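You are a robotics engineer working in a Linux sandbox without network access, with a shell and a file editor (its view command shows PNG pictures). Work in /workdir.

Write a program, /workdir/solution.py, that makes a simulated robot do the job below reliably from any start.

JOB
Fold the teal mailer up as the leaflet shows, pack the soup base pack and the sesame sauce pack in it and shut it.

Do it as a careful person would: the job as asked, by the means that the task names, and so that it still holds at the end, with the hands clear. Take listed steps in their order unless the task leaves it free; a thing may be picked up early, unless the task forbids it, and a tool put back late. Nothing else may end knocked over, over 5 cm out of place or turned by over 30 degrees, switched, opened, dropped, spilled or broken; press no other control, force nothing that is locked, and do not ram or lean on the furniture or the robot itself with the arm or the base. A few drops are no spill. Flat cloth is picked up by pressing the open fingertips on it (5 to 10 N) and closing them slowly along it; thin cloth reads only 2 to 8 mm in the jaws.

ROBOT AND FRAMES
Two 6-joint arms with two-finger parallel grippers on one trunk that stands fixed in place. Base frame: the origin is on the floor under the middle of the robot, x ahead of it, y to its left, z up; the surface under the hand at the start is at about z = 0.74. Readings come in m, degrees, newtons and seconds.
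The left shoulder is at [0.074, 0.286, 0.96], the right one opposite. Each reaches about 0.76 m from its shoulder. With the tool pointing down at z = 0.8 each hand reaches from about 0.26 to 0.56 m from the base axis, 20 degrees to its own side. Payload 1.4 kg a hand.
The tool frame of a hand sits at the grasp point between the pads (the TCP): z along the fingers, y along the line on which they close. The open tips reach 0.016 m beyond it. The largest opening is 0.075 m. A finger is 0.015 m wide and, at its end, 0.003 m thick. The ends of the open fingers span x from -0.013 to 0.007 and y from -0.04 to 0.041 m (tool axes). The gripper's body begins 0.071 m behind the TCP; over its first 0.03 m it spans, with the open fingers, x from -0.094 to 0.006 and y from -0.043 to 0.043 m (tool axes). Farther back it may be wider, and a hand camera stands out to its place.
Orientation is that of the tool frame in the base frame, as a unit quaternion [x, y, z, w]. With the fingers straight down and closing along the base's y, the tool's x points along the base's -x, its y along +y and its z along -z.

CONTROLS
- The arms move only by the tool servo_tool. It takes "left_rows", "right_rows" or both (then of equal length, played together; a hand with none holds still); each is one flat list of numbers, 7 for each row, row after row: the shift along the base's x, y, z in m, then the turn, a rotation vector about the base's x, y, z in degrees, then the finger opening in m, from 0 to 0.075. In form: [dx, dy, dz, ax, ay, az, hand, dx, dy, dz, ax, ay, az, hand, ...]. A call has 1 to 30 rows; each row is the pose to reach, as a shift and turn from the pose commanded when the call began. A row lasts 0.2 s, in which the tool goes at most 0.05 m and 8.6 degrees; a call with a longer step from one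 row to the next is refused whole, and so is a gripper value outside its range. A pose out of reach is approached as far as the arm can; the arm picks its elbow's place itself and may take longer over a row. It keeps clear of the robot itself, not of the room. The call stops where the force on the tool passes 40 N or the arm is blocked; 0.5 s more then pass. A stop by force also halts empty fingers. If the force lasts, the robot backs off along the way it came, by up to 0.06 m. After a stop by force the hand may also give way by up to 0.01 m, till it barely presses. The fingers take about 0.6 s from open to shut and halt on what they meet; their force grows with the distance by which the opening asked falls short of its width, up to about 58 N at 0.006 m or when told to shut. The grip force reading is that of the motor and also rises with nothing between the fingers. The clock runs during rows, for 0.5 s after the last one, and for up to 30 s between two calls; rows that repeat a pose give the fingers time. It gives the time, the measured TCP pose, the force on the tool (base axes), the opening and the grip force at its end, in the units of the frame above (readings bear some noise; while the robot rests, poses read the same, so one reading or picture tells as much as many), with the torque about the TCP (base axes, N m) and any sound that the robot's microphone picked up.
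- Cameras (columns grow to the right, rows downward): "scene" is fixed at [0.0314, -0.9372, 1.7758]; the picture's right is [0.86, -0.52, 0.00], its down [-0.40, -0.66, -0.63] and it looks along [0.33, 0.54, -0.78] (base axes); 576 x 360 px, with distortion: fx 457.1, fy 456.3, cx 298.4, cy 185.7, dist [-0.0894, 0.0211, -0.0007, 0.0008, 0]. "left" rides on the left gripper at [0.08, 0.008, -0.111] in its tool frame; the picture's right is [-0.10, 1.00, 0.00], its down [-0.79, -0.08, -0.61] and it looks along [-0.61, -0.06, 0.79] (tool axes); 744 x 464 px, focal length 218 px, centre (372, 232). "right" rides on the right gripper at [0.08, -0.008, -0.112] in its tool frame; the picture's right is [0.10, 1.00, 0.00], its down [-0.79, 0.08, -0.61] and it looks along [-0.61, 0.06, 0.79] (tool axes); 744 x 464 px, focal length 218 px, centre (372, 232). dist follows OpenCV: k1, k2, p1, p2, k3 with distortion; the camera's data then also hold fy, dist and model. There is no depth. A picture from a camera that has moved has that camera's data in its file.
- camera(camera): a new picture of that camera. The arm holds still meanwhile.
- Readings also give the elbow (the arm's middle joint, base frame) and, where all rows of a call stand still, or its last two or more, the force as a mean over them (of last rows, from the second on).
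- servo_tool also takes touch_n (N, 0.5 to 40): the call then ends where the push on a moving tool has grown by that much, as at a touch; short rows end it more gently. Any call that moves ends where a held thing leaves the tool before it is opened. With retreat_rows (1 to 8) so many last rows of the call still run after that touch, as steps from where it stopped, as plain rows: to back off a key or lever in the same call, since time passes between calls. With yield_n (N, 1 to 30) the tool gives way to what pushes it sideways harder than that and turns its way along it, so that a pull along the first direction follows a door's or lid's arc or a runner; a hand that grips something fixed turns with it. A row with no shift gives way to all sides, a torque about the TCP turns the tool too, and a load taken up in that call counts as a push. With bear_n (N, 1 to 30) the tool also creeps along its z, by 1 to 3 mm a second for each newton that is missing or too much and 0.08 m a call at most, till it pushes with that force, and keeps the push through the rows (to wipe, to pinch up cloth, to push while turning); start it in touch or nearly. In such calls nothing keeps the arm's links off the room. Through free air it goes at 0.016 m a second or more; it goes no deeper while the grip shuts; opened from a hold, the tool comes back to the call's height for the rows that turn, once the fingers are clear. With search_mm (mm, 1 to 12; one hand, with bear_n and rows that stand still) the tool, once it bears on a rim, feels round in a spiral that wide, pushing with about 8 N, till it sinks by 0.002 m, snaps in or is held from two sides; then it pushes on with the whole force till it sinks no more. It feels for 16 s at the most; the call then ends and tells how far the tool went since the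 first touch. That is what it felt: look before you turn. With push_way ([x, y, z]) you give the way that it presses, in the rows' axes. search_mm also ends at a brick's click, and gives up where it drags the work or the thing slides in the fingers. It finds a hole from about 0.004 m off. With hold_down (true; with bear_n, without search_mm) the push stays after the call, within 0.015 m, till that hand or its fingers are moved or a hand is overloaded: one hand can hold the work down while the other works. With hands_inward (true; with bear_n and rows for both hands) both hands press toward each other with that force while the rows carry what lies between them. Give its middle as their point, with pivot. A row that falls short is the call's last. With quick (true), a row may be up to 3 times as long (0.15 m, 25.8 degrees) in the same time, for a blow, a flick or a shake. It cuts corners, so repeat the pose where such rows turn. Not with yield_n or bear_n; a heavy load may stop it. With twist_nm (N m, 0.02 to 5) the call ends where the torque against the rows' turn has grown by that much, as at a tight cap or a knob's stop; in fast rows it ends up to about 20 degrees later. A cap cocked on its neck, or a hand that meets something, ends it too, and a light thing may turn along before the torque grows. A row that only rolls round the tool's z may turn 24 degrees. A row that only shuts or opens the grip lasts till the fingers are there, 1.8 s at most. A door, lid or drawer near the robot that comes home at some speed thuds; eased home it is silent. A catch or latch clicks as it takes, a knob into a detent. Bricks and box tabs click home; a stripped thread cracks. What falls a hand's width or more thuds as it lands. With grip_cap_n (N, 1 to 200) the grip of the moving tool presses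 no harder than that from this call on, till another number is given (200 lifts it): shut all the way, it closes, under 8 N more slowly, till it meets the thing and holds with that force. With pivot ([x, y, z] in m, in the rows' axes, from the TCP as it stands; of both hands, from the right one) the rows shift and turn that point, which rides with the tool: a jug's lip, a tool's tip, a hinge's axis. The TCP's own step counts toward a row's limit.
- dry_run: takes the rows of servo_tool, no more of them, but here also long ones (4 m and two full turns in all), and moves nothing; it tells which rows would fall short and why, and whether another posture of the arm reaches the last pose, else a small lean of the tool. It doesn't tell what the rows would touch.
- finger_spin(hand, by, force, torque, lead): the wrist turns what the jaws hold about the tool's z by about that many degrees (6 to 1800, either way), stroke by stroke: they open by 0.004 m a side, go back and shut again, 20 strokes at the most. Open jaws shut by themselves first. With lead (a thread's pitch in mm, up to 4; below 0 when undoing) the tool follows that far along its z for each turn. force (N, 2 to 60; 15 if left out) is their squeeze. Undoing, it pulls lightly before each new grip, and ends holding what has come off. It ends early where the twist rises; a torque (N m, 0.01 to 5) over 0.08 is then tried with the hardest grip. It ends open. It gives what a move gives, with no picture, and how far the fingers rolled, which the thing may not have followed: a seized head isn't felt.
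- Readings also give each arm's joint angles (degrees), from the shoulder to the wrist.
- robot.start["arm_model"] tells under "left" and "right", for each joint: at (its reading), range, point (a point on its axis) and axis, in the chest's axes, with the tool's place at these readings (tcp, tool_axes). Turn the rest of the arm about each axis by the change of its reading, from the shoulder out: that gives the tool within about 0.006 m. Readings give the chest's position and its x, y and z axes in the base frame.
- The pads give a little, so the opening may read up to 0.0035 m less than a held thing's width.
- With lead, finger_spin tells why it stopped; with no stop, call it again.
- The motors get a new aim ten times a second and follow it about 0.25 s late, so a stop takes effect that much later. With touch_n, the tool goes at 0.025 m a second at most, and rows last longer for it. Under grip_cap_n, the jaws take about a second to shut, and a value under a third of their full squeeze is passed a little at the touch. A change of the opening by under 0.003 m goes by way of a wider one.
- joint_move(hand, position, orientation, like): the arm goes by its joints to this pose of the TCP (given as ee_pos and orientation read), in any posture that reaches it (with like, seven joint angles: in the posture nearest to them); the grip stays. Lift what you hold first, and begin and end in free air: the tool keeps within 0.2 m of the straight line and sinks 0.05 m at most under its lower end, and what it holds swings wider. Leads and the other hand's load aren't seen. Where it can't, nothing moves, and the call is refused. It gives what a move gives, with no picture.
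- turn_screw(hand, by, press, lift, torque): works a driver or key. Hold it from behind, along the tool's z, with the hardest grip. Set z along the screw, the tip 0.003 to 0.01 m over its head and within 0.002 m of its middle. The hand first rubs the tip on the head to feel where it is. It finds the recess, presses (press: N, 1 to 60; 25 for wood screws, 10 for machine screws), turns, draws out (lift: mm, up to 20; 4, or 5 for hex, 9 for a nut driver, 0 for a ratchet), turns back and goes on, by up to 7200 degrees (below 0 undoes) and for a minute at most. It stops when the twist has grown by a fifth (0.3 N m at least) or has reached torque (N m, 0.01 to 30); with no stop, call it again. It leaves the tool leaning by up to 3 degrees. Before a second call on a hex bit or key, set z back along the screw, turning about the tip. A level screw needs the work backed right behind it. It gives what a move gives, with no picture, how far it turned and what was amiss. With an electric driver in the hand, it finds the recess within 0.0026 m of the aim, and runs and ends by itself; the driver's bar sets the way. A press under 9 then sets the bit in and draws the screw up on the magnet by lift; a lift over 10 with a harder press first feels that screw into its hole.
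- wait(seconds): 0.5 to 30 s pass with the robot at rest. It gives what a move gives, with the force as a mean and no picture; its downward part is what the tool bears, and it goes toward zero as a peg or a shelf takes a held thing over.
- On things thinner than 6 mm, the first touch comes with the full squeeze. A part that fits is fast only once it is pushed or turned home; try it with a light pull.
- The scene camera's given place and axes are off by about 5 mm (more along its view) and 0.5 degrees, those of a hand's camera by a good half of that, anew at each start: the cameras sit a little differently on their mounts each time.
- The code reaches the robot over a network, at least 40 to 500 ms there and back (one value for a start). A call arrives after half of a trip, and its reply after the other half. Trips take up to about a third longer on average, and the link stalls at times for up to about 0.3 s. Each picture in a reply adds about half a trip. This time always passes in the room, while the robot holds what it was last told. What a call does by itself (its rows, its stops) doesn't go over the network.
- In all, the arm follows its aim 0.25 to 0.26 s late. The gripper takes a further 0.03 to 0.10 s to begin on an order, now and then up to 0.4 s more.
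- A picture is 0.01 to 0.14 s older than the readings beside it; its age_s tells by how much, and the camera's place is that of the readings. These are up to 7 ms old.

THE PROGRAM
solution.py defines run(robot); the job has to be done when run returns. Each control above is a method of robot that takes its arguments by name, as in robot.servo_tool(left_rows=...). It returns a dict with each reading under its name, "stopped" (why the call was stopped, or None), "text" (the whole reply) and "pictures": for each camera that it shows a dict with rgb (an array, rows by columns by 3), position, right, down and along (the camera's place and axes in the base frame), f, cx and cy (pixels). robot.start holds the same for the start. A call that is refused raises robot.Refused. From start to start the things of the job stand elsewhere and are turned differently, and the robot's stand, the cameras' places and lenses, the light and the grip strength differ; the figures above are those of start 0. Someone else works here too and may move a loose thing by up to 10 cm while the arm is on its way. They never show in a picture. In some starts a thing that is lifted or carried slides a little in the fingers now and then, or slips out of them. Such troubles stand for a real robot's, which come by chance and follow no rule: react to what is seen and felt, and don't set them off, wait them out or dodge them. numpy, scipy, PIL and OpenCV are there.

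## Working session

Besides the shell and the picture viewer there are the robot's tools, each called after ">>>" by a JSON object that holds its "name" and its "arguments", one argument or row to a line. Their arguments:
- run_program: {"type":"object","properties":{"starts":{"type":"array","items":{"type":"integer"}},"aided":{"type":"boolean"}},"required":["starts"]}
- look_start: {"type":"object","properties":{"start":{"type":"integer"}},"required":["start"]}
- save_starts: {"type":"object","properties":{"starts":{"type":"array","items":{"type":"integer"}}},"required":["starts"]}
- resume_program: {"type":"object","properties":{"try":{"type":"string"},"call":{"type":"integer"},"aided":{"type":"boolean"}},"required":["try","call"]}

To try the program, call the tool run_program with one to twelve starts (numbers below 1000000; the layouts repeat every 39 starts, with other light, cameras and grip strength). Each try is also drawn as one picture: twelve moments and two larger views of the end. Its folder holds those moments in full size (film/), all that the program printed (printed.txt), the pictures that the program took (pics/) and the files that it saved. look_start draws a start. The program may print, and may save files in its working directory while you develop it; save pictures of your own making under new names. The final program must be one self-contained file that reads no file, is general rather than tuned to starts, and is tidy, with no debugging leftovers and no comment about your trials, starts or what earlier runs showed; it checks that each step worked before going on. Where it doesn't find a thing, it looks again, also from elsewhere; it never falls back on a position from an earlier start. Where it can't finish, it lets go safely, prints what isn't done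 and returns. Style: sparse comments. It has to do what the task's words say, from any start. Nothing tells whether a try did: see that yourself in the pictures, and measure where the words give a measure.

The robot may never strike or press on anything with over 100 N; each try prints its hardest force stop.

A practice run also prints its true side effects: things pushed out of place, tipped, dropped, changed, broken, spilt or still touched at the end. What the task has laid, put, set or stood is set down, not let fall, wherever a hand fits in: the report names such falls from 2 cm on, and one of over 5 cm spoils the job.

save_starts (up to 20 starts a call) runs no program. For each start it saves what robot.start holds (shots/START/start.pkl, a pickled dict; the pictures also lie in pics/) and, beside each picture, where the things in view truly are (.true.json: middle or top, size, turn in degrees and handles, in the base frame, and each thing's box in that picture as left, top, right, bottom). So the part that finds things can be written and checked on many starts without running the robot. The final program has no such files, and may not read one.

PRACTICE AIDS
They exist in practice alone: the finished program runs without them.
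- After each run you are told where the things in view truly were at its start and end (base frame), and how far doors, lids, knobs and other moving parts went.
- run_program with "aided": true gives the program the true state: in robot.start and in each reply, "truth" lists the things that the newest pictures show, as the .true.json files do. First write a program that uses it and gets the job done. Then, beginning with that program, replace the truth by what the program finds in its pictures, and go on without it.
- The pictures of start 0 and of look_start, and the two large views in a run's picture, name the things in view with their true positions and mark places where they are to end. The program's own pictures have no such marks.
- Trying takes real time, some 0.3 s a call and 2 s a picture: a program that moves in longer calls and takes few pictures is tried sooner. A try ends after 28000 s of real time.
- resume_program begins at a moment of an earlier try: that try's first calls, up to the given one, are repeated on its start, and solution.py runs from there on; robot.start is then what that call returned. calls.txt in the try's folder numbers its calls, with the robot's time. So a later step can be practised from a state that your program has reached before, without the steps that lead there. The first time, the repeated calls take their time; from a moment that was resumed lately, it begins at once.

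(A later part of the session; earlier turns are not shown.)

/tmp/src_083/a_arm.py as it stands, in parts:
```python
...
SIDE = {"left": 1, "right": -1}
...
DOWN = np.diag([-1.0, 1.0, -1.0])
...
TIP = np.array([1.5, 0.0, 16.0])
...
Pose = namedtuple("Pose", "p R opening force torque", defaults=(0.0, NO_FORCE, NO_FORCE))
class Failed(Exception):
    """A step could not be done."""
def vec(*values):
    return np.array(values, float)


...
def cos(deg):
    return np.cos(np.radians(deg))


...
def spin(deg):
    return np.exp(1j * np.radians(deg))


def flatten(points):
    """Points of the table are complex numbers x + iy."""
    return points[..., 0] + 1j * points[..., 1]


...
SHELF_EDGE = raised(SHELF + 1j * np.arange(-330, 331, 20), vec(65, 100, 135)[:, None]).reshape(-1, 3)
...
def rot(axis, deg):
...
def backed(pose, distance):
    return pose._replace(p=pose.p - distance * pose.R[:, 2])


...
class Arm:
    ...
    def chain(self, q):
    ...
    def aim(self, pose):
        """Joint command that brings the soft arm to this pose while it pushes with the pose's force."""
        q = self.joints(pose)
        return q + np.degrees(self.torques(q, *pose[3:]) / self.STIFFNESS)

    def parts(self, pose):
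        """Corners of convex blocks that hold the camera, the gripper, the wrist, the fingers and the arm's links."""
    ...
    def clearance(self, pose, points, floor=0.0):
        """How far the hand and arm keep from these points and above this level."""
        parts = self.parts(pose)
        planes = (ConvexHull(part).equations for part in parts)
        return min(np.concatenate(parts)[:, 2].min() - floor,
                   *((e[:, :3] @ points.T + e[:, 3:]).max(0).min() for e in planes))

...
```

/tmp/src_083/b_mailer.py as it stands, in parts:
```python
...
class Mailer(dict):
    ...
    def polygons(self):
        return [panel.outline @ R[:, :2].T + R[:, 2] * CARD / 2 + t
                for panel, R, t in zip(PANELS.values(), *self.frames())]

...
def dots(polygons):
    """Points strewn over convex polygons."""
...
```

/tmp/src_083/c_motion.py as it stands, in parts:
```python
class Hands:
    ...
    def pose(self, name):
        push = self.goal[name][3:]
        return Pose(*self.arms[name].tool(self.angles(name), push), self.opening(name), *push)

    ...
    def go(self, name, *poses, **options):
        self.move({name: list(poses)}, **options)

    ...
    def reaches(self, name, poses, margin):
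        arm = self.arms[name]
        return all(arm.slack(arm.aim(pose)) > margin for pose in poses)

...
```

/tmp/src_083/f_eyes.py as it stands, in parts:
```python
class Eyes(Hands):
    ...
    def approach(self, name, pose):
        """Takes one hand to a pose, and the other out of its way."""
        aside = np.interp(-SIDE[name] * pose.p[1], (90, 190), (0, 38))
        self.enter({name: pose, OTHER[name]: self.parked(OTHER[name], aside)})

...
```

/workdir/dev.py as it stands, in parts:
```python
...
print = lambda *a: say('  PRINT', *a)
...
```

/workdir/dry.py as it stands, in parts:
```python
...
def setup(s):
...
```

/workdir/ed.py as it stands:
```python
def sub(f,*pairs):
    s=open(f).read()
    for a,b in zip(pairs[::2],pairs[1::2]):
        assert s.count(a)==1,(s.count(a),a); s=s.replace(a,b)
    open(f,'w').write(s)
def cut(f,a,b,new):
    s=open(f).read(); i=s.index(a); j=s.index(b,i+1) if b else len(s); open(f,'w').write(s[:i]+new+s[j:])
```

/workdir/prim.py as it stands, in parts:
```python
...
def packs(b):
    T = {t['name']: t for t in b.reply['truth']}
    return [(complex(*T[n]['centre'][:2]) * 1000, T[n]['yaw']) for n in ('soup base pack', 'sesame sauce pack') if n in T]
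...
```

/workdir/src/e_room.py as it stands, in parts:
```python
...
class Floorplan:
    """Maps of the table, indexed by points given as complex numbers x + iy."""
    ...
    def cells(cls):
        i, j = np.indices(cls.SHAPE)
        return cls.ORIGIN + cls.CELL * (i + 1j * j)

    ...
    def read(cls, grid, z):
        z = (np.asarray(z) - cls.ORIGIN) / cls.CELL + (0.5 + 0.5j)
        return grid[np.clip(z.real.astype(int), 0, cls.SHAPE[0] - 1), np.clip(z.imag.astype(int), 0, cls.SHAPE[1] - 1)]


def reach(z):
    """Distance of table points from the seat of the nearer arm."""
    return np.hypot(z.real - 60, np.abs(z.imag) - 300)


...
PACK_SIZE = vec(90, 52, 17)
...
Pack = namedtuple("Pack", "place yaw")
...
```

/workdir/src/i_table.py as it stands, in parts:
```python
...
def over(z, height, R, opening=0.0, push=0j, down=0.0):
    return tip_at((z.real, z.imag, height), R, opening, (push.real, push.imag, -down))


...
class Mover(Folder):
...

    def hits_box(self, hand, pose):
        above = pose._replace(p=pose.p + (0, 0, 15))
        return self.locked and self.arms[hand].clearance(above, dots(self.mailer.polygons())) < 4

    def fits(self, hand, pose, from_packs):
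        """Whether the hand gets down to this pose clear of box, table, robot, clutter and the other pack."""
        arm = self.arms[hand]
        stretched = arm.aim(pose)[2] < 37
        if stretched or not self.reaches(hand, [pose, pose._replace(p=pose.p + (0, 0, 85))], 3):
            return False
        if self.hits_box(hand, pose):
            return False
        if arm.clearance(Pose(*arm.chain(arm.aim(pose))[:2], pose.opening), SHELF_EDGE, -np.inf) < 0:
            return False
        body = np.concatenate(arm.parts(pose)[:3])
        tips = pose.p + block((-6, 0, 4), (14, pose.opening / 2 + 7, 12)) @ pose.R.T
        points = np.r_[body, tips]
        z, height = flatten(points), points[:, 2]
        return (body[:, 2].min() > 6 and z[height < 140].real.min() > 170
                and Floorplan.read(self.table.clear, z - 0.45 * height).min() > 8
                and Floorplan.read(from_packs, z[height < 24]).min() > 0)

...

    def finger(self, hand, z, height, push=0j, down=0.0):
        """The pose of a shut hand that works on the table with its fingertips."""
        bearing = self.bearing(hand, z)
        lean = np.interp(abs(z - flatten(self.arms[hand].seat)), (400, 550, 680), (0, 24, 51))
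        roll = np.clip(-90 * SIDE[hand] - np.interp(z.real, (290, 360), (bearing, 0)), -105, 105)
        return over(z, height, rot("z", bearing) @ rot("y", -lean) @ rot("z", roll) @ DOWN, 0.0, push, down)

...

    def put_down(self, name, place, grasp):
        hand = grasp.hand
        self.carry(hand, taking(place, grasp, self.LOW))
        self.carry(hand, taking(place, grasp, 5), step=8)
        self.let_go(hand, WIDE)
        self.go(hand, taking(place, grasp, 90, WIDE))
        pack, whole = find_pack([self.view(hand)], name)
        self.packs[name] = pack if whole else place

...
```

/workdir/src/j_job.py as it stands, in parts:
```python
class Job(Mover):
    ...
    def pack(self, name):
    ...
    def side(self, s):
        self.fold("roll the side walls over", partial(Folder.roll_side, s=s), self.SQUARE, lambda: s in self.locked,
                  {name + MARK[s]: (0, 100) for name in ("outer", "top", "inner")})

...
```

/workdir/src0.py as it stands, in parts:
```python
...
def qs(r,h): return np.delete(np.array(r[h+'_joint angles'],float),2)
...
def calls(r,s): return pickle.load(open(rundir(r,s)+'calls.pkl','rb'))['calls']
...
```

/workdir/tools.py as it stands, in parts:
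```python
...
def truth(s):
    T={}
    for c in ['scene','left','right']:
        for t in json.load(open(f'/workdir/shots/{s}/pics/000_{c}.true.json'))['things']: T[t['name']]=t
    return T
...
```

>>> {"name": "run_program", "arguments": {
  "starts": [295,238,292,287,289,300],
  "aided": true
}}

```text
start 295: the program ran to its end; ended at 315 s after 183 calls; force stops 0; side effects: none; picture: runs/085_start295/film.png
truly, at the start (base frame, m): teal mailer middle [0.383, -0.143, 0.741], turned -102.0 degrees; soup base pack middle [0.399, 0.137, 0.748], turned -157.0 degrees; teal mailer inside top [0.387, -0.144, 0.743], turned -102.0 degrees; sesame sauce pack middle [0.575, 0.073, 0.748], turned -116.0 degrees; teal mailer right outer wall middle [0.358, -0.259, 0.741], turned to -0.0 degrees (shut 90.0, open 0.0); teal mailer right front ear middle [0.282, -0.232, 0.741], turned to -0.0 degrees (shut 90.0, open 0.0); teal mailer front wall middle [0.304, -0.126, 0.741], turned to 0.0 degrees (shut 90.0, open 0.0); teal mailer right wall top middle [0.351, -0.291, 0.741], turned to -0.0 degrees (shut 90.0, open 0.0); teal mailer right back ear middle [0.438, -0.265, 0.741], turned to 0.0 degrees (shut 90.0, open 0.0); teal mailer back wall middle [0.462, -0.16, 0.741], turned to -0.0 degrees (shut 90.0, open 0.0); teal mailer right inner wall middle [0.344, -0.322, 0.741], turned to -0.0 degrees (shut 90.0, open 0.0); teal mailer left front ear middle [0.327, -0.021, 0.741], turned to -0.0 degrees (shut 90.0, open 0.0); teal mailer left outer wall middle [0.407, -0.028, 0.741], turned to -0.0 degrees (shut 90.0, open 0.0); teal mailer right lid wing middle [0.519, -0.273, 0.741], turned to 0.0 degrees (shut 90.0, open 0.0); teal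 mailer lid middle [0.54, -0.177, 0.741], turned to -0.0 degrees (shut 90.0, open 0.0); teal mailer left back ear middle [0.483, -0.055, 0.741], turned to 0.0 degrees (shut 90.0, open 0.0)
truly, at the end (base frame, m): teal mailer middle [0.383, -0.143, 0.741], turned -102.0 degrees; soup base pack middle [0.381, -0.522, 0.748], turned 146.0 degrees; teal mailer inside top [0.387, -0.144, 0.743], turned -102.0 degrees; sesame sauce pack middle [0.434, -0.414, 0.748], turned 154.0 degrees; teal mailer right inner wall middle [0.344, -0.322, 0.741], turned to -0.0 degrees (shut 90.0, open 0.0); teal mailer right wall top middle [0.351, -0.291, 0.741], turned to -0.0 degrees (shut 90.0, open 0.0); red t-shirt middle [0.44, -0.758, 0.766], its own corners (two of the hem, then the upper outer ends) [[0.385, -0.781, 0.746], [0.411, -0.734, 0.742], [0.45, -0.792, 0.741], [0.439, -0.612, 0.747]], the middle of its top edge [0.48, -0.72, 0.742], 20% lying open; teal mailer right back ear middle [0.438, -0.265, 0.741], turned to 0.0 degrees (shut 90.0, open 0.0); teal mailer right outer wall middle [0.358, -0.259, 0.741], turned to -0.0 degrees (shut 90.0, open 0.0); teal mailer right lid wing middle [0.519, -0.273, 0.741], turned to 0.0 degrees (shut 90.0, open 0.0); teal mailer right front ear middle [0.282, -0.232, 0.741], turned to -0.0 degrees (shut 90.0, open 0.0); teal mailer back wall middle [0.462, -0.16, 0.741], turned to -0.0 degrees (shut 90.0, open 0.0); teal mailer lid middle [0.54, -0.177, 0.741], turned to -0.0 degrees (shut 90.0, open 0.0); teal mailer front wall middle [0.304, -0.126, 0.741], turned to 0.0 degrees (shut 90.0, open 0.0); teal mailer tuck flap middle [0.614, -0.193, 0.741], turned to -0.0 degrees (shut 90.0, open 0.0); teal mailer left inner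 wall middle [0.421, 0.036, 0.741], turned to -0.0 degrees (shut 90.0, open 0.0)
truly, parts that move: teal mailer right outer wall turns from 90 (shut) to 0 (open) degrees: -0 at the start, -0 to -0 on the way, -0 at the end; teal mailer right front ear turns from 90 (shut) to 0 (open) degrees: -0 at the start, -0 to -0 on the way, -0 at the end; teal mailer front wall turns from 90 (shut) to 0 (open) degrees: 0 at the start, 0 to 0 on the way, 0 at the end; teal mailer right wall top turns from 90 (shut) to 0 (open) degrees: -0 at the start, -0 to -0 on the way, -0 at the end; teal mailer right back ear turns from 90 (shut) to 0 (open) degrees: 0 at the start, 0 to 0 on the way, 0 at the end; teal mailer back wall turns from 90 (shut) to 0 (open) degrees: -0 at the start, -0 to -0 on the way, -0 at the end; teal mailer right inner wall turns from 90 (shut) to 0 (open) degrees: -0 at the start, -0 to -0 on the way, -0 at the end; teal mailer left front ear turns from 90 (shut) to 0 (open) degrees: -0 at the start, -0 to -0 on the way, -0 at the end

start 238: the program ran to its end; ended at 304 s after 212 calls; force stops 0; side effects: none; picture: runs/085_start238/film.png
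truly, at the start (base frame, m): teal mailer middle [0.37, -0.132, 0.741], turned -44.0 degrees; soup base pack middle [0.354, 0.104, 0.748], turned 72.0 degrees; teal mailer inside top [0.373, -0.129, 0.743], turned -44.0 degrees; sesame sauce pack middle [0.466, 0.126, 0.748], turned -158.0 degrees; teal mailer front wall middle [0.314, -0.19, 0.741], turned to 0.0 degrees (shut 90.0, open 0.0); teal mailer right front ear middle [0.391, -0.264, 0.741], turned to -0.0 degrees (shut 90.0, open 0.0); teal mailer right outer wall middle [0.454, -0.215, 0.741], turned to -0.0 degrees (shut 90.0, open 0.0); teal mailer left front ear middle [0.238, -0.114, 0.741], turned to -0.0 degrees (shut 90.0, open 0.0); teal mailer back wall middle [0.427, -0.074, 0.741], turned to -0.0 degrees (shut 90.0, open 0.0); teal mailer right wall top middle [0.478, -0.238, 0.741], turned to -0.0 degrees (shut 90.0, open 0.0); teal mailer left outer wall middle [0.286, -0.05, 0.741], turned to -0.0 degrees (shut 90.0, open 0.0); teal mailer right back ear middle [0.502, -0.151, 0.741], turned to 0.0 degrees (shut 90.0, open 0.0); teal mailer right inner wall middle [0.5, -0.26, 0.741], turned to -0.0 degrees (shut 90.0, open 0.0); teal mailer left wall top middle [0.262, -0.026, 0.741], turned to -0.0 degrees (shut 90.0, open 0.0); teal mailer left back ear middle [0.349, 0.0, 0.741], turned to 0.0 degrees (shut 90.0, open 0.0); teal mailer left inner wall middle [0.24, -0.004, 0.741], turned to -0.0 degrees (shut 90.0, open 0.0)
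truly, at the end (base frame, m): teal mailer middle [0.37, -0.132, 0.742], turned -45.0 degrees; soup base pack middle [0.382, -0.513, 0.748], turned -33.0 degrees; teal mailer inside top [0.373, -0.13, 0.743], turned -45.0 degrees; sesame sauce pack middle [0.435, -0.397, 0.748], turned 156.0 degrees; red t-shirt middle [0.44, -0.758, 0.766], its own corners (two of the hem, then the upper outer ends) [[0.385, -0.781, 0.746], [0.411, -0.734, 0.742], [0.45, -0.792, 0.741], [0.439, -0.612, 0.747]], the middle of its top edge [0.48, -0.72, 0.742], 20% lying open; teal mailer right front ear middle [0.391, -0.265, 0.742], turned to 0.0 degrees (shut 90.0, open 0.0); teal mailer right inner wall middle [0.5, -0.261, 0.742], turned to -0.0 degrees (shut 90.0, open 0.0); teal mailer right wall top middle [0.478, -0.238, 0.742], turned to -0.0 degrees (shut 90.0, open 0.0); teal mailer right outer wall middle [0.454, -0.215, 0.742], turned to 0.0 degrees (shut 90.0, open 0.0); teal mailer front wall middle [0.314, -0.19, 0.742], turned to 0.0 degrees (shut 90.0, open 0.0); teal mailer right back ear middle [0.503, -0.151, 0.742], turned to 0.0 degrees (shut 90.0, open 0.0); teal mailer left lid wing middle [0.413, 0.051, 0.742], turned to -0.0 degrees (shut 90.0, open 0.0); teal mailer left front ear middle [0.238, -0.114, 0.742], turned to 0.0 degrees (shut 90.0, open 0.0); teal mailer left back ear middle [0.35, 0.0, 0.742], turned to -0.0 degrees (shut 90.0, open 0.0); teal mailer left inner wall middle [0.24, -0.004, 0.742], turned to -0.0 degrees (shut 90.0, open 0.0)
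truly, parts that move: teal mailer front wall turns from 90 (shut) to 0 (open) degrees: 0 at the start, 0 to 0 on the way, 0 at the end; teal mailer right front ear turns from 90 (shut) to 0 (open) degrees: -0 at the start, -0 to -0 on the way, 0 at the end; teal mailer right outer wall turns from 90 (shut) to 0 (open) degrees: -0 at the start, -0 to -0 on the way, 0 at the end; teal mailer left front ear turns from 90 (shut) to 0 (open) degrees: -0 at the start, -0 to -0 on the way, 0 at the end; teal mailer back wall turns from 90 (shut) to 0 (open) degrees: -0 at the start, -0 to -0 on the way, -0 at the end; teal mailer right wall top turns from 90 (shut) to 0 (open) degrees: -0 at the start, -0 to -0 on the way, -0 at the end; teal mailer left outer wall turns from 90 (shut) to 0 (open) degrees: -0 at the start, -0 to -0 on the way, 0 at the end; teal mailer right back ear turns from 90 (shut) to 0 (open) degrees: 0 at the start, 0 to 0 on the way, 0 at the end

start 292: the program ran to its end; ended at 253 s after 168 calls; force stops 0; side effects: none; picture: runs/085_start292/film.png
truly, at the start (base frame, m): teal mailer middle [0.492, -0.311, 0.741], turned -108.0 degrees; soup base pack middle [0.402, -0.041, 0.748], turned 55.0 degrees; teal mailer inside top [0.495, -0.312, 0.743], turned -108.0 degrees; sesame sauce pack middle [0.688, 0.005, 0.748], turned -2.0 degrees; teal mailer right inner wall middle [0.436, -0.485, 0.741], turned to -0.0 degrees (shut 90.0, open 0.0); teal mailer right wall top middle [0.446, -0.455, 0.741], turned to -0.0 degrees (shut 90.0, open 0.0); teal mailer right front ear middle [0.383, -0.389, 0.741], turned to -0.0 degrees (shut 90.0, open 0.0); teal mailer right outer wall middle [0.456, -0.424,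 0.741], turned to -0.0 degrees (shut 90.0, open 0.0); teal mailer right back ear middle [0.535, -0.438, 0.741], turned to 0.0 degrees (shut 90.0, open 0.0); teal mailer front wall middle [0.415, -0.287, 0.741], turned to 0.0 degrees (shut 90.0, open 0.0); red t-shirt middle [0.54, -0.858, 0.766], its own corners (two of the hem, then the upper outer ends) [[0.485, -0.881, 0.746], [0.511, -0.834, 0.742], [0.55, -0.892, 0.741], [0.539, -0.712, 0.747]], the middle of its top edge [0.58, -0.82, 0.742], 20% lying open
truly, at the end (base frame, m): teal mailer middle [0.492, -0.311, 0.741], turned -108.0 degrees; soup base pack middle [0.412, -0.624, 0.748], turned -43.0 degrees; teal mailer inside top [0.495, -0.312, 0.743], turned -108.0 degrees; sesame sauce pack middle [0.682, 0.01, 0.748], turned 0.0 degrees; teal mailer right front ear middle [0.383, -0.389, 0.741], turned to -0.0 degrees (shut 90.0, open 0.0); teal mailer front wall middle [0.415, -0.287, 0.741], turned to 0.0 degrees (shut 90.0, open 0.0); teal mailer right outer wall middle [0.456, -0.424, 0.741], turned to -0.0 degrees (shut 90.0, open 0.0); teal mailer right wall top middle [0.446, -0.455, 0.741], turned to -0.0 degrees (shut 90.0, open 0.0); teal mailer right inner wall middle [0.436, -0.485, 0.741], turned to -0.0 degrees (shut 90.0, open 0.0); teal mailer right back ear middle [0.535, -0.438, 0.741], turned to 0.0 degrees (shut 90.0, open 0.0); teal mailer left front ear middle [0.449, -0.185, 0.741], turned to -0.0 degrees (shut 90.0, open 0.0); teal mailer back wall middle [0.569, -0.336, 0.741], turned to -0.0 degrees (shut 90.0, open 0.0); teal mailer left outer wall middle [0.528, -0.199, 0.741], turned to -0.0 degrees (shut 90.0, open 0.0); teal mailer left wall top middle [0.538, -0.168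, 0.741], turned to -0.0 degrees (shut 90.0, open 0.0); teal mailer right lid wing middle [0.615, -0.454, 0.741], turned to 0.0 degrees (shut 90.0, open 0.0); teal mailer left back ear middle [0.6, -0.233, 0.741], turned to 0.0 degrees (shut 90.0, open 0.0)
truly, parts that move: teal mailer right inner wall turns from 90 (shut) to 0 (open) degrees: -0 at the start, -0 to -0 on the way, -0 at the end; teal mailer right wall top turns from 90 (shut) to 0 (open) degrees: -0 at the start, -0 to -0 on the way, -0 at the end; teal mailer right front ear turns from 90 (shut) to 0 (open) degrees: -0 at the start, -0 to -0 on the way, -0 at the end; teal mailer right outer wall turns from 90 (shut) to 0 (open) degrees: -0 at the start, -0 to -0 on the way, -0 at the end; teal mailer right back ear turns from 90 (shut) to 0 (open) degrees: 0 at the start, 0 to 0 on the way, 0 at the end; teal mailer front wall turns from 90 (shut) to 0 (open) degrees: 0 at the start, 0 to 0 on the way, 0 at the end; teal mailer left front ear turns from 90 (shut) to 0 (open) degrees: -0 at the start, -0 to -0 on the way, -0 at the end; teal mailer left outer wall turns from 90 (shut) to 0 (open) degrees: -0 at the start, -0 to -0 on the way, -0 at the end

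start 287: the program ran to its end; ended at 339 s after 219 calls; force stops 0; side effects: none; picture: runs/085_start287/film.png
truly, at the start (base frame, m): teal mailer middle [0.342, -0.126, 0.741], turned -67.0 degrees; soup base pack middle [0.349, 0.14, 0.748], turned -9.0 degrees; teal mailer inside top [0.345, -0.124, 0.743], turned -67.0 degrees; sesame sauce pack middle [0.649, 0.102, 0.748], turned 94.0 degrees; teal mailer left inner wall middle [0.271, 0.042, 0.741], turned to -0.0 degrees (shut 90.0, open 0.0); teal mailer left wall top middle [0.283, 0.013, 0.741], turned to -0.0 degrees (shut 90.0, open 0.0); teal mailer left back ear middle [0.373, 0.004, 0.741], turned to 0.0 degrees (shut 90.0, open 0.0); teal mailer left outer wall middle [0.296, -0.017, 0.741], turned to -0.0 degrees (shut 90.0, open 0.0); teal mailer front wall middle [0.267, -0.157, 0.741], turned to 0.0 degrees (shut 90.0, open 0.0); teal mailer left lid wing middle [0.451, 0.027, 0.741], turned to 0.0 degrees (shut 90.0, open 0.0); teal mailer right front ear middle [0.31, -0.256, 0.741], turned to -0.0 degrees (shut 90.0, open 0.0); teal mailer right outer wall middle [0.387, -0.235, 0.741], turned to -0.0 degrees (shut 90.0, open 0.0); teal mailer left front ear middle [0.227, -0.058, 0.741], turned to -0.0 degrees (shut 90.0, open 0.0); teal mailer right wall top middle [0.4, -0.265, 0.741], turned to -0.0 degrees (shut 90.0, open 0.0); teal mailer back wall middle [0.416, -0.094, 0.741], turned to -0.0 degrees (shut 90.0, open 0.0); teal mailer right back ear middle [0.457, -0.194, 0.741], turned to 0.0 degrees (shut 90.0, open 0.0)
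truly, at the end (base frame, m): teal mailer middle [0.341, -0.127, 0.742], turned -67.0 degrees; soup base pack middle [0.399, -0.502, 0.748], turned 149.0 degrees; teal mailer inside top [0.345, -0.125, 0.743], turned -67.0 degrees; sesame sauce pack middle [0.464, -0.392, 0.748], turned 160.0 degrees; teal mailer right inner wall middle [0.412, -0.295, 0.742], turned to -0.0 degrees (shut 90.0, open 0.0); teal mailer right wall top middle [0.4, -0.266, 0.742], turned to -0.0 degrees (shut 90.0, open 0.0); red t-shirt middle [0.44, -0.758, 0.766], its own corners (two of the hem, then the upper outer ends) [[0.385, -0.781, 0.746], [0.411, -0.734, 0.742], [0.45, -0.792, 0.741], [0.439, -0.612, 0.747]], the middle of its top edge [0.48, -0.72, 0.742], 20% lying open; teal mailer right front ear middle [0.31, -0.257, 0.741], turned to -0.0 degrees (shut 90.0, open 0.0); teal mailer right outer wall middle [0.387, -0.235, 0.742], turned to 0.0 degrees (shut 90.0, open 0.0); teal mailer right back ear middle [0.456, -0.195, 0.741], turned to 0.0 degrees (shut 90.0, open 0.0); teal mailer right lid wing middle [0.528, -0.155, 0.742], turned to 0.0 degrees (shut 90.0, open 0.0); teal mailer front wall middle [0.267, -0.158, 0.742], turned to -0.0 degrees (shut 90.0, open 0.0); teal mailer left inner wall middle [0.27, 0.042, 0.742], turned to -0.0 degrees (shut 90.0, open 0.0); teal mailer back wall middle [0.416, -0.095, 0.742], turned to -0.0 degrees (shut 90.0, open 0.0); teal mailer left wall top middle [0.282, 0.012, 0.742], turned to -0.0 degrees (shut 90.0, open 0.0); teal mailer left back ear middle [0.373, 0.003, 0.742], turned to -0.0 degrees (shut 90.0, open 0.0)
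truly, parts that move: teal mailer left inner wall turns from 90 (shut) to 0 (open) degrees: -0 at the start, -0 to -0 on the way, -0 at the end; teal mailer left wall top turns from 90 (shut) to 0 (open) degrees: -0 at the start, -0 to -0 on the way, -0 at the end; teal mailer left back ear turns from 90 (shut) to 0 (open) degrees: 0 at the start, 0 to 0 on the way, -0 at the end; teal mailer left outer wall turns from 90 (shut) to 0 (open) degrees: -0 at the start, -0 to -0 on the way, 0 at the end; teal mailer front wall turns from 90 (shut) to 0 (open) degrees: 0 at the start, 0 to 0 on the way, -0 at the end; teal mailer left lid wing turns from 90 (shut) to 0 (open) degrees: 0 at the start, 0 to 0 on the way, -0 at the end; teal mailer right front ear turns from 90 (shut) to 0 (open) degrees: -0 at the start, -0 to -0 on the way, -0 at the end; teal mailer right outer wall turns from 90 (shut) to 0 (open) degrees: -0 at the start, -0 to -0 on the way, 0 at the end

start 289: the program ran to its end; ended at 261 s after 185 calls; force stops 0; side effects: none; picture: runs/085_start289/film.png
truly, at the start (base frame, m): teal mailer middle [0.427, -0.271, 0.741], turned -100.0 degrees; soup base pack middle [0.379, -0.044, 0.748], turned 74.0 degrees; teal mailer inside top [0.431, -0.272, 0.743], turned -100.0 degrees; sesame sauce pack middle [0.536, -0.043, 0.748], turned -96.0 degrees; teal mailer right front ear middle [0.33, -0.364, 0.741], turned to -0.0 degrees (shut 90.0, open 0.0); teal mailer front wall middle [0.347, -0.258, 0.741], turned to 0.0 degrees (shut 90.0, open 0.0); teal mailer right outer wall middle [0.407, -0.388, 0.741], turned to -0.0 degrees (shut 90.0, open 0.0); teal mailer right wall top middle [0.402, -0.42, 0.741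], turned to -0.0 degrees (shut 90.0, open 0.0); teal mailer right inner wall middle [0.396, -0.452, 0.741], turned to -0.0 degrees (shut 90.0, open 0.0); teal mailer left front ear middle [0.366, -0.152, 0.741], turned to -0.0 degrees (shut 90.0, open 0.0); teal mailer right back ear middle [0.487, -0.391, 0.741], turned to 0.0 degrees (shut 90.0, open 0.0); teal mailer back wall middle [0.507, -0.285, 0.741], turned to -0.0 degrees (shut 90.0, open 0.0); teal mailer left outer wall middle [0.446, -0.155, 0.741], turned to -0.0 degrees (shut 90.0, open 0.0); teal mailer left wall top middle [0.452, -0.123, 0.741], turned to -0.0 degrees (shut 90.0, open 0.0); teal mailer left back ear middle [0.523, -0.179, 0.741], turned to 0.0 degrees (shut 90.0, open 0.0); teal mailer left inner wall middle [0.457, -0.091, 0.741], turned to -0.0 degrees (shut 90.0, open 0.0)
truly, at the end (base frame, m): teal mailer middle [0.425, -0.272, 0.742], turned -99.0 degrees; soup base pack middle [0.312, -0.613, 0.748], turned -50.0 degrees; teal mailer inside top [0.429, -0.273, 0.743], turned -99.0 degrees; sesame sauce pack middle [0.419, -0.543, 0.748], turned 139.0 degrees; teal mailer right inner wall middle [0.397, -0.453, 0.742], turned to 0.0 degrees (shut 90.0, open 0.0); teal mailer right wall top middle [0.402, -0.421, 0.742], turned to 0.0 degrees (shut 90.0, open 0.0); teal mailer right outer wall middle [0.407, -0.389, 0.742], turned to 0.0 degrees (shut 90.0, open 0.0); teal mailer right front ear middle [0.33, -0.366, 0.742], turned to 0.0 degrees (shut 90.0, open 0.0); red t-shirt middle [0.441, -0.858, 0.766], its own corners (two of the hem, then the upper outer ends) [[0.386, -0.881, 0.746], [0.411, -0.834, 0.742], [0.45, -0.892, 0.741], [0.439, -0.712, 0.747]], the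 middle of its top edge [0.48, -0.82, 0.742], 20% lying open; teal mailer right back ear middle [0.487, -0.391, 0.742], turned to 0.0 degrees (shut 90.0, open 0.0); teal mailer right lid wing middle [0.569, -0.394, 0.742], turned to 0.0 degrees (shut 90.0, open 0.0); teal mailer front wall middle [0.345, -0.26, 0.742], turned to 0.0 degrees (shut 90.0, open 0.0); teal mailer back wall middle [0.505, -0.285, 0.741], turned to 0.0 degrees (shut 90.0, open 0.0); teal mailer lid middle [0.583, -0.297, 0.742], turned to 0.0 degrees (shut 90.0, open 0.0)
truly, parts that move: teal mailer right front ear turns from 90 (shut) to 0 (open) degrees: -0 at the start, -0 to -0 on the way, 0 at the end; teal mailer front wall turns from 90 (shut) to 0 (open) degrees: 0 at the start, 0 to 0 on the way, 0 at the end; teal mailer right outer wall turns from 90 (shut) to 0 (open) degrees: -0 at the start, -0 to -0 on the way, 0 at the end; teal mailer right wall top turns from 90 (shut) to 0 (open) degrees: -0 at the start, -0 to -0 on the way, 0 at the end; teal mailer right inner wall turns from 90 (shut) to 0 (open) degrees: -0 at the start, -0 to -0 on the way, 0 at the end; teal mailer left front ear turns from 90 (shut) to 0 (open) degrees: -0 at the start, -0 to -0 on the way, -0 at the end; teal mailer right back ear turns from 90 (shut) to 0 (open) degrees: 0 at the start, 0 to 0 on the way, 0 at the end; teal mailer back wall turns from 90 (shut) to 0 (open) degrees: -0 at the start, -0 to -0 on the way, 0 at the end

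start 300: the program ran to its end; ended at 300 s after 209 calls; force stops 0; side effects: none; picture: runs/085_start300/film.png
truly, at the start (base frame, m): teal mailer middle [0.445, -0.275, 0.741], turned -93.0 degrees; soup base pack middle [0.353, 0.014, 0.748], turned 18.0 degrees; teal mailer inside top [0.449, -0.275, 0.743], turned -93.0 degrees; sesame sauce pack middle [0.55, 0.011, 0.748], turned 158.0 degrees; teal mailer front wall middle [0.364, -0.271, 0.741], turned to 0.0 degrees (shut 90.0, open 0.0); teal mailer right front ear middle [0.36, -0.378, 0.741], turned to -0.0 degrees (shut 90.0, open 0.0); teal mailer left front ear middle [0.37, -0.164, 0.741], turned to -0.0 degrees (shut 90.0, open 0.0); teal mailer right outer wall middle [0.439, -0.393, 0.741], turned to -0.0 degrees (shut 90.0, open 0.0); teal mailer right wall top middle [0.437, -0.425, 0.741], turned to -0.0 degrees (shut 90.0, open 0.0); teal mailer right inner wall middle [0.436, -0.457, 0.741], turned to -0.0 degrees (shut 90.0, open 0.0); teal mailer left outer wall middle [0.45, -0.157, 0.741], turned to -0.0 degrees (shut 90.0, open 0.0); teal mailer back wall middle [0.526, -0.279, 0.741], turned to -0.0 degrees (shut 90.0, open 0.0); teal mailer right back ear middle [0.519, -0.386, 0.741], turned to 0.0 degrees (shut 90.0, open 0.0); teal mailer left wall top middle [0.452, -0.124, 0.741], turned to -0.0 degrees (shut 90.0, open 0.0); teal mailer left inner wall middle [0.453, -0.092, 0.741], turned to -0.0 degrees (shut 90.0, open 0.0); teal mailer left back ear middle [0.529, -0.171, 0.741], turned to 0.0 degrees (shut 90.0, open 0.0)
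truly, at the end (base frame, m): teal mailer middle [0.445, -0.275, 0.741], turned -93.0 degrees; soup base pack middle [0.319, -0.603, 0.748], turned -49.0 degrees; teal mailer inside top [0.449, -0.275, 0.743], turned -93.0 degrees; sesame sauce pack middle [0.446, -0.551, 0.748], turned -41.0 degrees; teal mailer right inner wall middle [0.436, -0.457, 0.741], turned to -0.0 degrees (shut 90.0, open 0.0); teal mailer right wall top middle [0.437, -0.425, 0.741], turned to -0.0 degrees (shut 90.0, open 0.0); teal mailer right front ear middle [0.36, -0.378, 0.741], turned to -0.0 degrees (shut 90.0, open 0.0); teal mailer right outer wall middle [0.439, -0.393, 0.741], turned to -0.0 degrees (shut 90.0, open 0.0); red t-shirt middle [0.441, -0.858, 0.766], its own corners (two of the hem, then the upper outer ends) [[0.386, -0.881, 0.746], [0.411, -0.834, 0.742], [0.45, -0.892, 0.741], [0.439, -0.712, 0.747]], the middle of its top edge [0.48, -0.82, 0.742], 20% lying open; teal mailer right back ear middle [0.519, -0.386, 0.741], turned to 0.0 degrees (shut 90.0, open 0.0); teal mailer front wall middle [0.364, -0.271, 0.741], turned to 0.0 degrees (shut 90.0, open 0.0); teal mailer right lid wing middle [0.6, -0.381, 0.741], turned to 0.0 degrees (shut 90.0, open 0.0); teal mailer back wall middle [0.526, -0.279, 0.741], turned to -0.0 degrees (shut 90.0, open 0.0); teal mailer lid middle [0.605, -0.282, 0.741], turned to -0.0 degrees (shut 90.0, open 0.0); teal mailer left front ear middle [0.37, -0.164, 0.741], turned to -0.0 degrees (shut 90.0, open 0.0)
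truly, parts that move: teal mailer front wall turns from 90 (shut) to 0 (open) degrees: 0 at the start, 0 to 0 on the way, 0 at the end; teal mailer right front ear turns from 90 (shut) to 0 (open) degrees: -0 at the start, -0 to -0 on the way, -0 at the end; teal mailer left front ear turns from 90 (shut) to 0 (open) degrees: -0 at the start, -0 to -0 on the way, -0 at the end; teal mailer right outer wall turns from 90 (shut) to 0 (open) degrees: -0 at the start, -0 to -0 on the way, -0 at the end; teal mailer right wall top turns from 90 (shut) to 0 (open) degrees: -0 at the start, -0 to -0 on the way, -0 at the end; teal mailer right inner wall turns from 90 (shut) to 0 (open) degrees: -0 at the start, -0 to -0 on the way, -0 at the end; teal mailer left outer wall turns from 90 (shut) to 0 (open) degrees: -0 at the start, -0 to -0 on the way, -0 at the end; teal mailer back wall turns from 90 (shut) to 0 (open) degrees: -0 at the start, -0 to -0 on the way, -0 at the end
```

```bash
cd /workdir; for s in 295 238 292 287 289 300; do echo == $s; grep -v -E 'look|gauge|misfit|calib|put_down|back_off' runs/085_start$s/log.txt | cut -c1-150 | sed "s/'//g; s/, 8,/,/g; s/, 0)/)/g"; done;  python3 - <<'E'
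from src0 import *
for c in calls(85,292):
    if c['at'][0].startswith('rake'):
        h=c['hands'][0]; G,P=Pose(*c['goal'][h]),Pose(*c['pose'][h])
        print(c['n'],h,np.round(P.p+P.R@TIP),'goal',np.round(G.p+G.R@TIP),c['reply'][h+'_wrist_force'],np.round(qs(c['reply'],h)),c['truth'][1]['sesa'])
print({k:(v['centre'],v['yaw']) for k,v in truth(19).items() if k=='leaflet'})
E
```

```text
== 295
89 t149 pick soup  (right,0,30) {soup: (399, 137, -157), sesa: (575, 73, -116)} (391+146j,25)
106 t182 pick sesam (right,0,42) {soup: (408, -467, 154), sesa: (575, 73, -116)} (574+85j,67)
124 t218 pick sesam (right,180,8) {soup: (408, -467, 154), sesa: (336, -567, 136)} (354-567j,138)
149 t258 rake soup  {soup: (408, -468, 154), sesa: (434, -414, 154)} (421-464j,156)
164 t284 pick soup  (right,180,8) {soup: (487, -507, 152), sesa: (434, -414, 154)} (503-499j,154)
END {soup: (381, -522, 146), sesa: (434, -414, 154)}
== 238
90 t124 pick soup  (right,0,8) {soup: (354, 104, 72), sesa: (466, 126, -158)} (353+106j,73)
  !! 103 [stopped in row 10 (right hand): the held thing left the tool; the commanded pose is now the measured one]
  PRINT Trying to set the packs aside: stopped in row 10 (right hand): the held thing left the tool; the commanded pose is now the measured one
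118 t163 pick soup  (right,0,8) {soup: (361, 30, 11, 65), sesa: (466, 126, -158)} (360+30j,66)
135 t191 pick sesam (right,0,30) {soup: (412, -452, -24), sesa: (466, 126, -158)} (465+129j,22)
151 t220 pick sesam (right,180,8) {soup: (412, -452, -24), sesa: (347, -554, 139)} (353-553j,140)
177 t254 rake soup  {soup: (412, -452, -23), sesa: (435, -397, 156)} (418-449j,157)
192 t277 pick soup  (right,180,8) {soup: (518, -501, -32), sesa: (435, -397, 156)} (524-495j,149)
END {soup: (382, -513, -33), sesa: (435, -397, 156)}
== 292
89 t119 pick soup  (right,0,8) {soup: (402, -41, 55), sesa: (688, 5, -2)} (408-53j,53)
108 t148 rake sesam {soup: (412, -624, -43), sesa: (688, 5, -2)} (694+5j,178)
123 t175 rake sesam {soup: (412, -624, -43), sesa: (684, 8, -1)} (690+8j,180)
138 t201 rake sesam {soup: (412, -624, -43), sesa: (682, 10, 0)} (688+10j,180)
153 t227 rake sesam {soup: (412, -624, -43), sesa: (682, 10, 0)} (688+10j,180)
168 t253 rake sesam {soup: (412, -624, -43), sesa: (682, 10, 0)} (688+9j,180)
QUIT
== 287
88 t129 pick soup  (right,0,0) {soup: (349, 140, -9), sesa: (649, 102, 94)} (344+137j,171)
106 t163 rake sesam {soup: (431, -448, 158), sesa: (649, 102, 94)} (643+94j,92)
121 t191 pick sesam (left,180,8) {soup: (431, -448, 158), sesa: (537, 140, 101)} (535+135j,101)
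140 t219 pick sesam (right,180,8) {soup: (431, -448, 158), sesa: (399, 16, 11, 140)} (394+11j,140)
158 t250 pick sesam (right,180,8) {soup: (431, -448, 158), sesa: (355, -548, 139)} (341-549j,139)
184 t285 rake soup  {soup: (431, -448, 158), sesa: (456, -392, 158)} (437-443j,158)
199 t309 pick soup  (right,180,8) {soup: (524, -508, 126), sesa: (464, -392, 160)} (527-506j,126)
END {soup: (399, -502, 149), sesa: (464, -392, 160)}
== 289
88 t121 pick soup  (right,0,8) {soup: (379, -44, 74), sesa: (536, -43, -96)} (392-38j,76)
107 t150 pick sesam (right,0,30) {soup: (381, -588, -41), sesa: (536, -43, -96)} (547-34j,85)
125 t181 pick sesam (right,180,8) {soup: (381, -588, -41), sesa: (312, -690, 125)} (334-687j,126)
153 t215 rake soup  {soup: (381, -588, -41), sesa: (419, -543, 139)} (398-581j,140)
168 t237 pick soup  (right,180,20) {soup: (429, -633, -49), sesa: (419, -543, 139)} (451-625j,131)
END {soup: (312, -613, -50), sesa: (419, -543, 139)}
== 300
88 t125 pick soup  (right,0,8) {soup: (353, 14, 18), sesa: (550, 11, 158)} (359+12j,18)
107 t156 pick sesam (right,180,42) {soup: (406, -598, -41), sesa: (550, 11, 158)} (561+9j,158)
  PRINT Trying to set the packs aside: a finger came down on the sesame sauce pack
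128 t183 pick sesam (right,0,0) {soup: (406, -598, -41), sesa: (480, 12, 152)} (488+11j,152)
147 t216 pick sesam (right,180,8) {soup: (406, -598, -41), sesa: (320, -686, -10)} (322-689j,169)
175 t251 rake soup  {soup: (404, -600, -41), sesa: (446, -551, -41)} (406-601j,139)
190 t275 pick soup  (right,180,8) {soup: (321, -532, -41), sesa: (446, -551, -41)} (328-534j,140)
END {soup: (319, -603, -49), sesa: (446, -551, -41)}
110 left [714.  -6.  26.] goal [717.  -6.  32.] [-6.1, 1.8, 2.3] [ 28.  88.  25.  22.  96. -85.] (688, 5, 8, -2, 0)
111 left [616.  42.   8.] goal [608.  45.   3.] [2.0, -0.3, 2.6] [ 29.  61.  76.  11.  95. -84.] (684, 8, 8, -1, 0)
112 left [613.  41.  76.] goal [613.  43.  80.] [3.9, -2.2, -1.2] [ 29.  53.  73.  23.  95. -84.] (684, 8, 8, -1, 0)
125 left [713.  -6.  26.] goal [718.  -4.  32.] [-4.0, 1.5, 0.6] [ 28.  87.  26.  22.  96. -85.] (684, 8, 8, -1, 0)
126 left [619.  43.  12.] goal [609.  46.   3.] [3.3, -1.2, 3.1] [ 28.  61.  77.  10.  95. -85.] (682, 10, 8, 0, 0)
127 left [612.  46.  75.] goal [613.  44.  80.] [-5.3, 3.2, -0.4] [ 28.  53.  74.  23.  96. -84.] (682, 10, 8, 0, 0)
140 left [715.  -6.  25.] goal [719.  -5.  32.] [8.4, -4.0, -4.1] [ 28.  87.  26.  21.  96. -85.] (682, 10, 8, 0, 0)
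141 left [620.  43.  14.] goal [610.  46.   3.] [-0.7, 0.9, 4.1] [ 28.  61.  76.  10.  96. -84.] (682, 10, 8, 0, 0)
142 left [614.  43.  77.] goal [614.  44.  80.] [5.2, -1.7, -1.2] [ 29.  53.  73.  22.  96. -84.] (682, 10, 8, 0, 0)
155 left [714.  -6.  26.] goal [719.  -5.  32.] [-8.1, 4.0, 2.4] [ 28.  87.  27.  21.  96. -85.] (682, 10, 8, 0, 0)
156 left [618.  42.  11.] goal [610.  46.   3.] [-0.3, 0.8, 2.9] [ 28.  61.  76.  12.  95. -84.] (682, 10, 8, 0, 0)
157 left [615.  43.  75.] goal [614.  44.  80.] [0.8, 0.0, -1.2] [ 28.  54.  73.  23.  96. -84.] (682, 10, 8, 0, 0)
{}
```

```bash
cd /workdir && python3 - <<'E'
from ed import *
f='src/i_table.py'
cut(f,'    def finger(self, hand, z','    def put_down(','''    def finger(self, hand, z, height, push=0j, down=0.0, camera=0):
        """The pose of a shut hand that works on the table, its camera to the left (1), right (-1) or its own side."""
        bearing = self.bearing(hand, z)
        lean = np.interp(abs(z - flatten(self.arms[hand].seat)), (400, 550, 680), (0, 24, 51))
        roll = np.clip(-90 * (camera or SIDE[hand]) - np.interp(z.real, (290, 360), (bearing, 0)), -105, 105)
        return over(z, height, rot("z", bearing) @ rot("y", -lean) @ rot("z", roll) @ DOWN, 0.0, push, down)

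    def strokes(self, pack):
        """Strokes of a fingertip that would slide the pack toward the arms and into the open, each with its worth."""
        from_packs, table = self.from_packs(), self.table
        space = np.min([table.on_table, table.clear, from_packs + 20, 200 - reach(Floorplan.cells()) / 4], 0)
        for hand, face, slant, gap in product(SIDE, range(4), (0, -20, 20), (26, 14, -15)):
            way, edge = spin(pack.yaw + 90 * face + slant), PACK_SIZE[face % 2] / 2 / cos(slant)
            ends = pack.place + way * (vec(0, 120) - edge - gap)
            aside = (way / spin(self.bearing(hand, pack.place))).imag
            finger = partial(self.finger, hand, camera=round(aside))
            poses = [finger(z, 3, down=3) for z in ends]
            room = Floorplan.read(space, pack.place + way * vec(0, 30, 60, 90))
            if (room.min() > room[0] - 6 and Floorplan.read(table.clear, ends).min() > 25
                    and Floorplan.read(from_packs, ends).min() > 15 and self.reaches(hand, poses, 0)
                    and not any(self.collides(hand, pose) for pose in poses)):
                stretch = np.abs(ends - flatten(self.arms[hand].seat)).max()
                yield room[-1] + gap / 2 - abs(slant) / 10 - stretch / 100, hand, finger, ends[0], way

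    def rake(self, name):
        """Moves a pack that no hand can take where it lies."""
        strokes = sorted(self.strokes(self.packs.pop(name)), key=lambda stroke: -stroke[0])
        if not strokes:
            raise Failed(f"no hand can get at the {name}")
        _, hand, finger, start, way = strokes[0]
        self.approach(hand, backed(finger(start, 40), 60))
        self.go(hand, finger(start, 32))
        self.go(hand, finger(start, 3, down=3), finger(start + 120 * way, 3, 3 * way, 3), step=8)
        self.go(hand, finger(start + 115 * way, 5), backed(finger(start + 115 * way, 40), 50))

''')
cut(f,'    def hits_box(','        body = np.concatenate(arm.parts(pose)[:3])','''    def collides(self, hand, pose):
        """Whether hand or arm would meet the folded box or the robot's own plate."""
        arm, above = self.arms[hand], pose._replace(p=pose.p + (0, 0, 15))
        return (self.locked and arm.clearance(above, dots(self.mailer.polygons())) < 4
                or arm.clearance(Pose(*arm.chain(arm.aim(pose))[:2], pose.opening), SHELF_EDGE, -np.inf) < 0)

    def fits(self, hand, pose, from_packs):
        """Whether the hand gets down to this pose clear of box, table, robot, clutter and the other pack."""
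        arm, above = self.arms[hand], pose._replace(p=pose.p + (0, 0, 85))
        stretched = arm.aim(pose)[2] < 37
        if stretched or not self.reaches(hand, [pose, above], 3) or self.collides(hand, pose):
            return False
''')
E
python3 - <<'E'
from src0 import *
import dry
def show(b,pack):
    S=sorted(b.strokes(pack),key=lambda s:-s[0])
    print(f'{pack.place:.0f} {pack.yaw:.0f}:',*[f'[{w:.0f} {h[0]}{f.keywords["camera"]} d{abs(z-pack.place):.0f} way{np.angle(way,deg=True):.0f} ok{int(b.reaches(h,[backed(f(z,40),60),f(z,32),f(z+120*way,3,3*way,3),backed(f(z+115*way,40),50)],-5))}]' for w,h,f,z,way in S[:4]])
b=dry.setup(19); b.packs={'soup':Pack(415-625j,-43)}
for p in (Pack(694+5j,178),Pack(688+10j,180),Pack(700-10j,2),Pack(715+7j,0),Pack(660-80j,-20),Pack(675-40j,20),Pack(680-30j,-25),Pack(690+0j,90),Pack(690,45)): show(b,p)
b=dry.setup(14); b.packs={'soup':Pack(431-448j,158)}
for p in (Pack(643+94j,92),Pack(655+100j,94),Pack(700+100j,94),Pack(640+180j,94),Pack(240+100j,0),Pack(240-50j,90),Pack(456-392j,158),Pack(408-504j,158),Pack(230-480j,20)): show(b,p)
b=dry.setup(15); b.packs={'soup':Pack(420-480j,158)}
show(b,Pack(653+161j,113));show(b,Pack(665+161j,113))
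b.packs={'s':Pack(493+174j,97)}; show(b,Pack(653+161j,113))
E
```

```text
694+5j 178: [44 l-1 d54 way-112 ok1] [39 r-1 d52 way-92 ok1] [38 l-1 d42 way-112 ok1] [33 r-1 d40 way-92 ok1]
688+10j 180: [45 l-1 d54 way-110 ok1] [39 l-1 d52 way-90 ok1] [39 l-1 d42 way-110 ok1] [39 r-1 d52 way-90 ok1]
700-10j 2: [43 l-1 d54 way-108 ok1] [37 r-1 d52 way-88 ok1] [37 r-1 d42 way-108 ok1] [31 r-1 d40 way-88 ok1]
715+7j 0: [38 l-1 d54 way-110 ok1] [24 r-1 d54 way-70 ok1] [18 r-1 d42 way-70 ok1] [18 r-1 d13 way-110 ok1]
660-80j -20: [65 r0 d74 way180 ok1] [64 r0 d54 way-130 ok1] [64 l-1 d54 way-130 ok1] [63 r1 d71 way160 ok1]
675-40j 20: [55 r0 d59 way-160 ok1] [53 r0 d62 way-140 ok1] [51 r0 d62 way180 ok1] [45 r-1 d54 way-90 ok1]
680-30j -25: [56 l-1 d54 way-135 ok1] [56 r0 d54 way-135 ok1] [53 l-1 d52 way-115 ok1] [53 r-1 d52 way-115 ok1]
690+0j 90: [45 l-1 d74 way-110 ok1] [40 l-1 d71 way-90 ok1] [40 r-1 d71 way-90 ok1] [39 l-1 d62 way-110 ok1]
690 45: [53 l-1 d71 way-135 ok1] [47 l-1 d59 way-135 ok1] [47 l-1 d74 way-115 ok1] [41 l-1 d62 way-115 ok1]
643+94j 92: [73 l0 d54 way162 ok1] [72 l0 d52 way-178 ok1] [67 l0 d42 way162 ok1] [66 r1 d42 way162 ok1]
655+100j 94: [70 l0 d52 way-176 ok1] [69 l0 d54 way164 ok1] [64 l0 d40 way-176 ok1] [64 l0 d42 way164 ok1]
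700+100j 94: [59 l0 d52 way-176 ok1] [58 l0 d54 way164 ok1] [53 l0 d40 way-176 ok1] [52 l0 d42 way164 ok1]
640+180j 94: [57 l-1 d74 way-106 ok1] [52 l-1 d54 way-156 ok1] [52 l-1 d71 way-86 ok1] [51 l-1 d62 way-106 ok1]
240+100j 0: [84 l0 d33 way-20 ok1] [84 l1 d30 way0 ok1] [52 l1 d33 way20 ok1] [50 l0 d54 way-70 ok1]
240-50j 90: [92 r-1 d11 way-0 ok1] [91 l1 d11 way-0 ok1] [85 r-1 d13 way-20 ok1] [84 r-1 d13 way20 ok1]
456-392j 158: [103 r0 d74 way138 ok1] [97 r0 d62 way138 ok1] [86 r1 d13 way88 ok1] [84 r0 d71 way-22 ok1]
408-504j 158: [101 r0 d74 way178 ok1] [95 r0 d62 way178 ok1] [86 r0 d71 way158 ok1] [83 r0 d71 way-22 ok1]
230-480j 20: [95 r1 d71 way20 ok1] [93 r1 d74 way0 ok1] [89 r1 d59 way20 ok1] [87 r1 d62 way0 ok1]
653+161j 113: [72 l-1 d52 way-157 ok1] [67 l0 d42 way-177 ok1] [66 l-1 d40 way-157 ok1] [64 l-1 d54 way-137 ok1]
665+161j 113: [63 l-1 d40 way-157 ok1] [55 l-1 d42 way-137 ok1] [50 l0 d13 way-177 ok1] [49 l-1 d11 way-157 ok1]
653+161j 113: [72 l-1 d52 way-157 ok1] [66 l-1 d40 way-157 ok1] [64 l-1 d54 way-137 ok1] [59 l0 d42 way-177 ok1]
```

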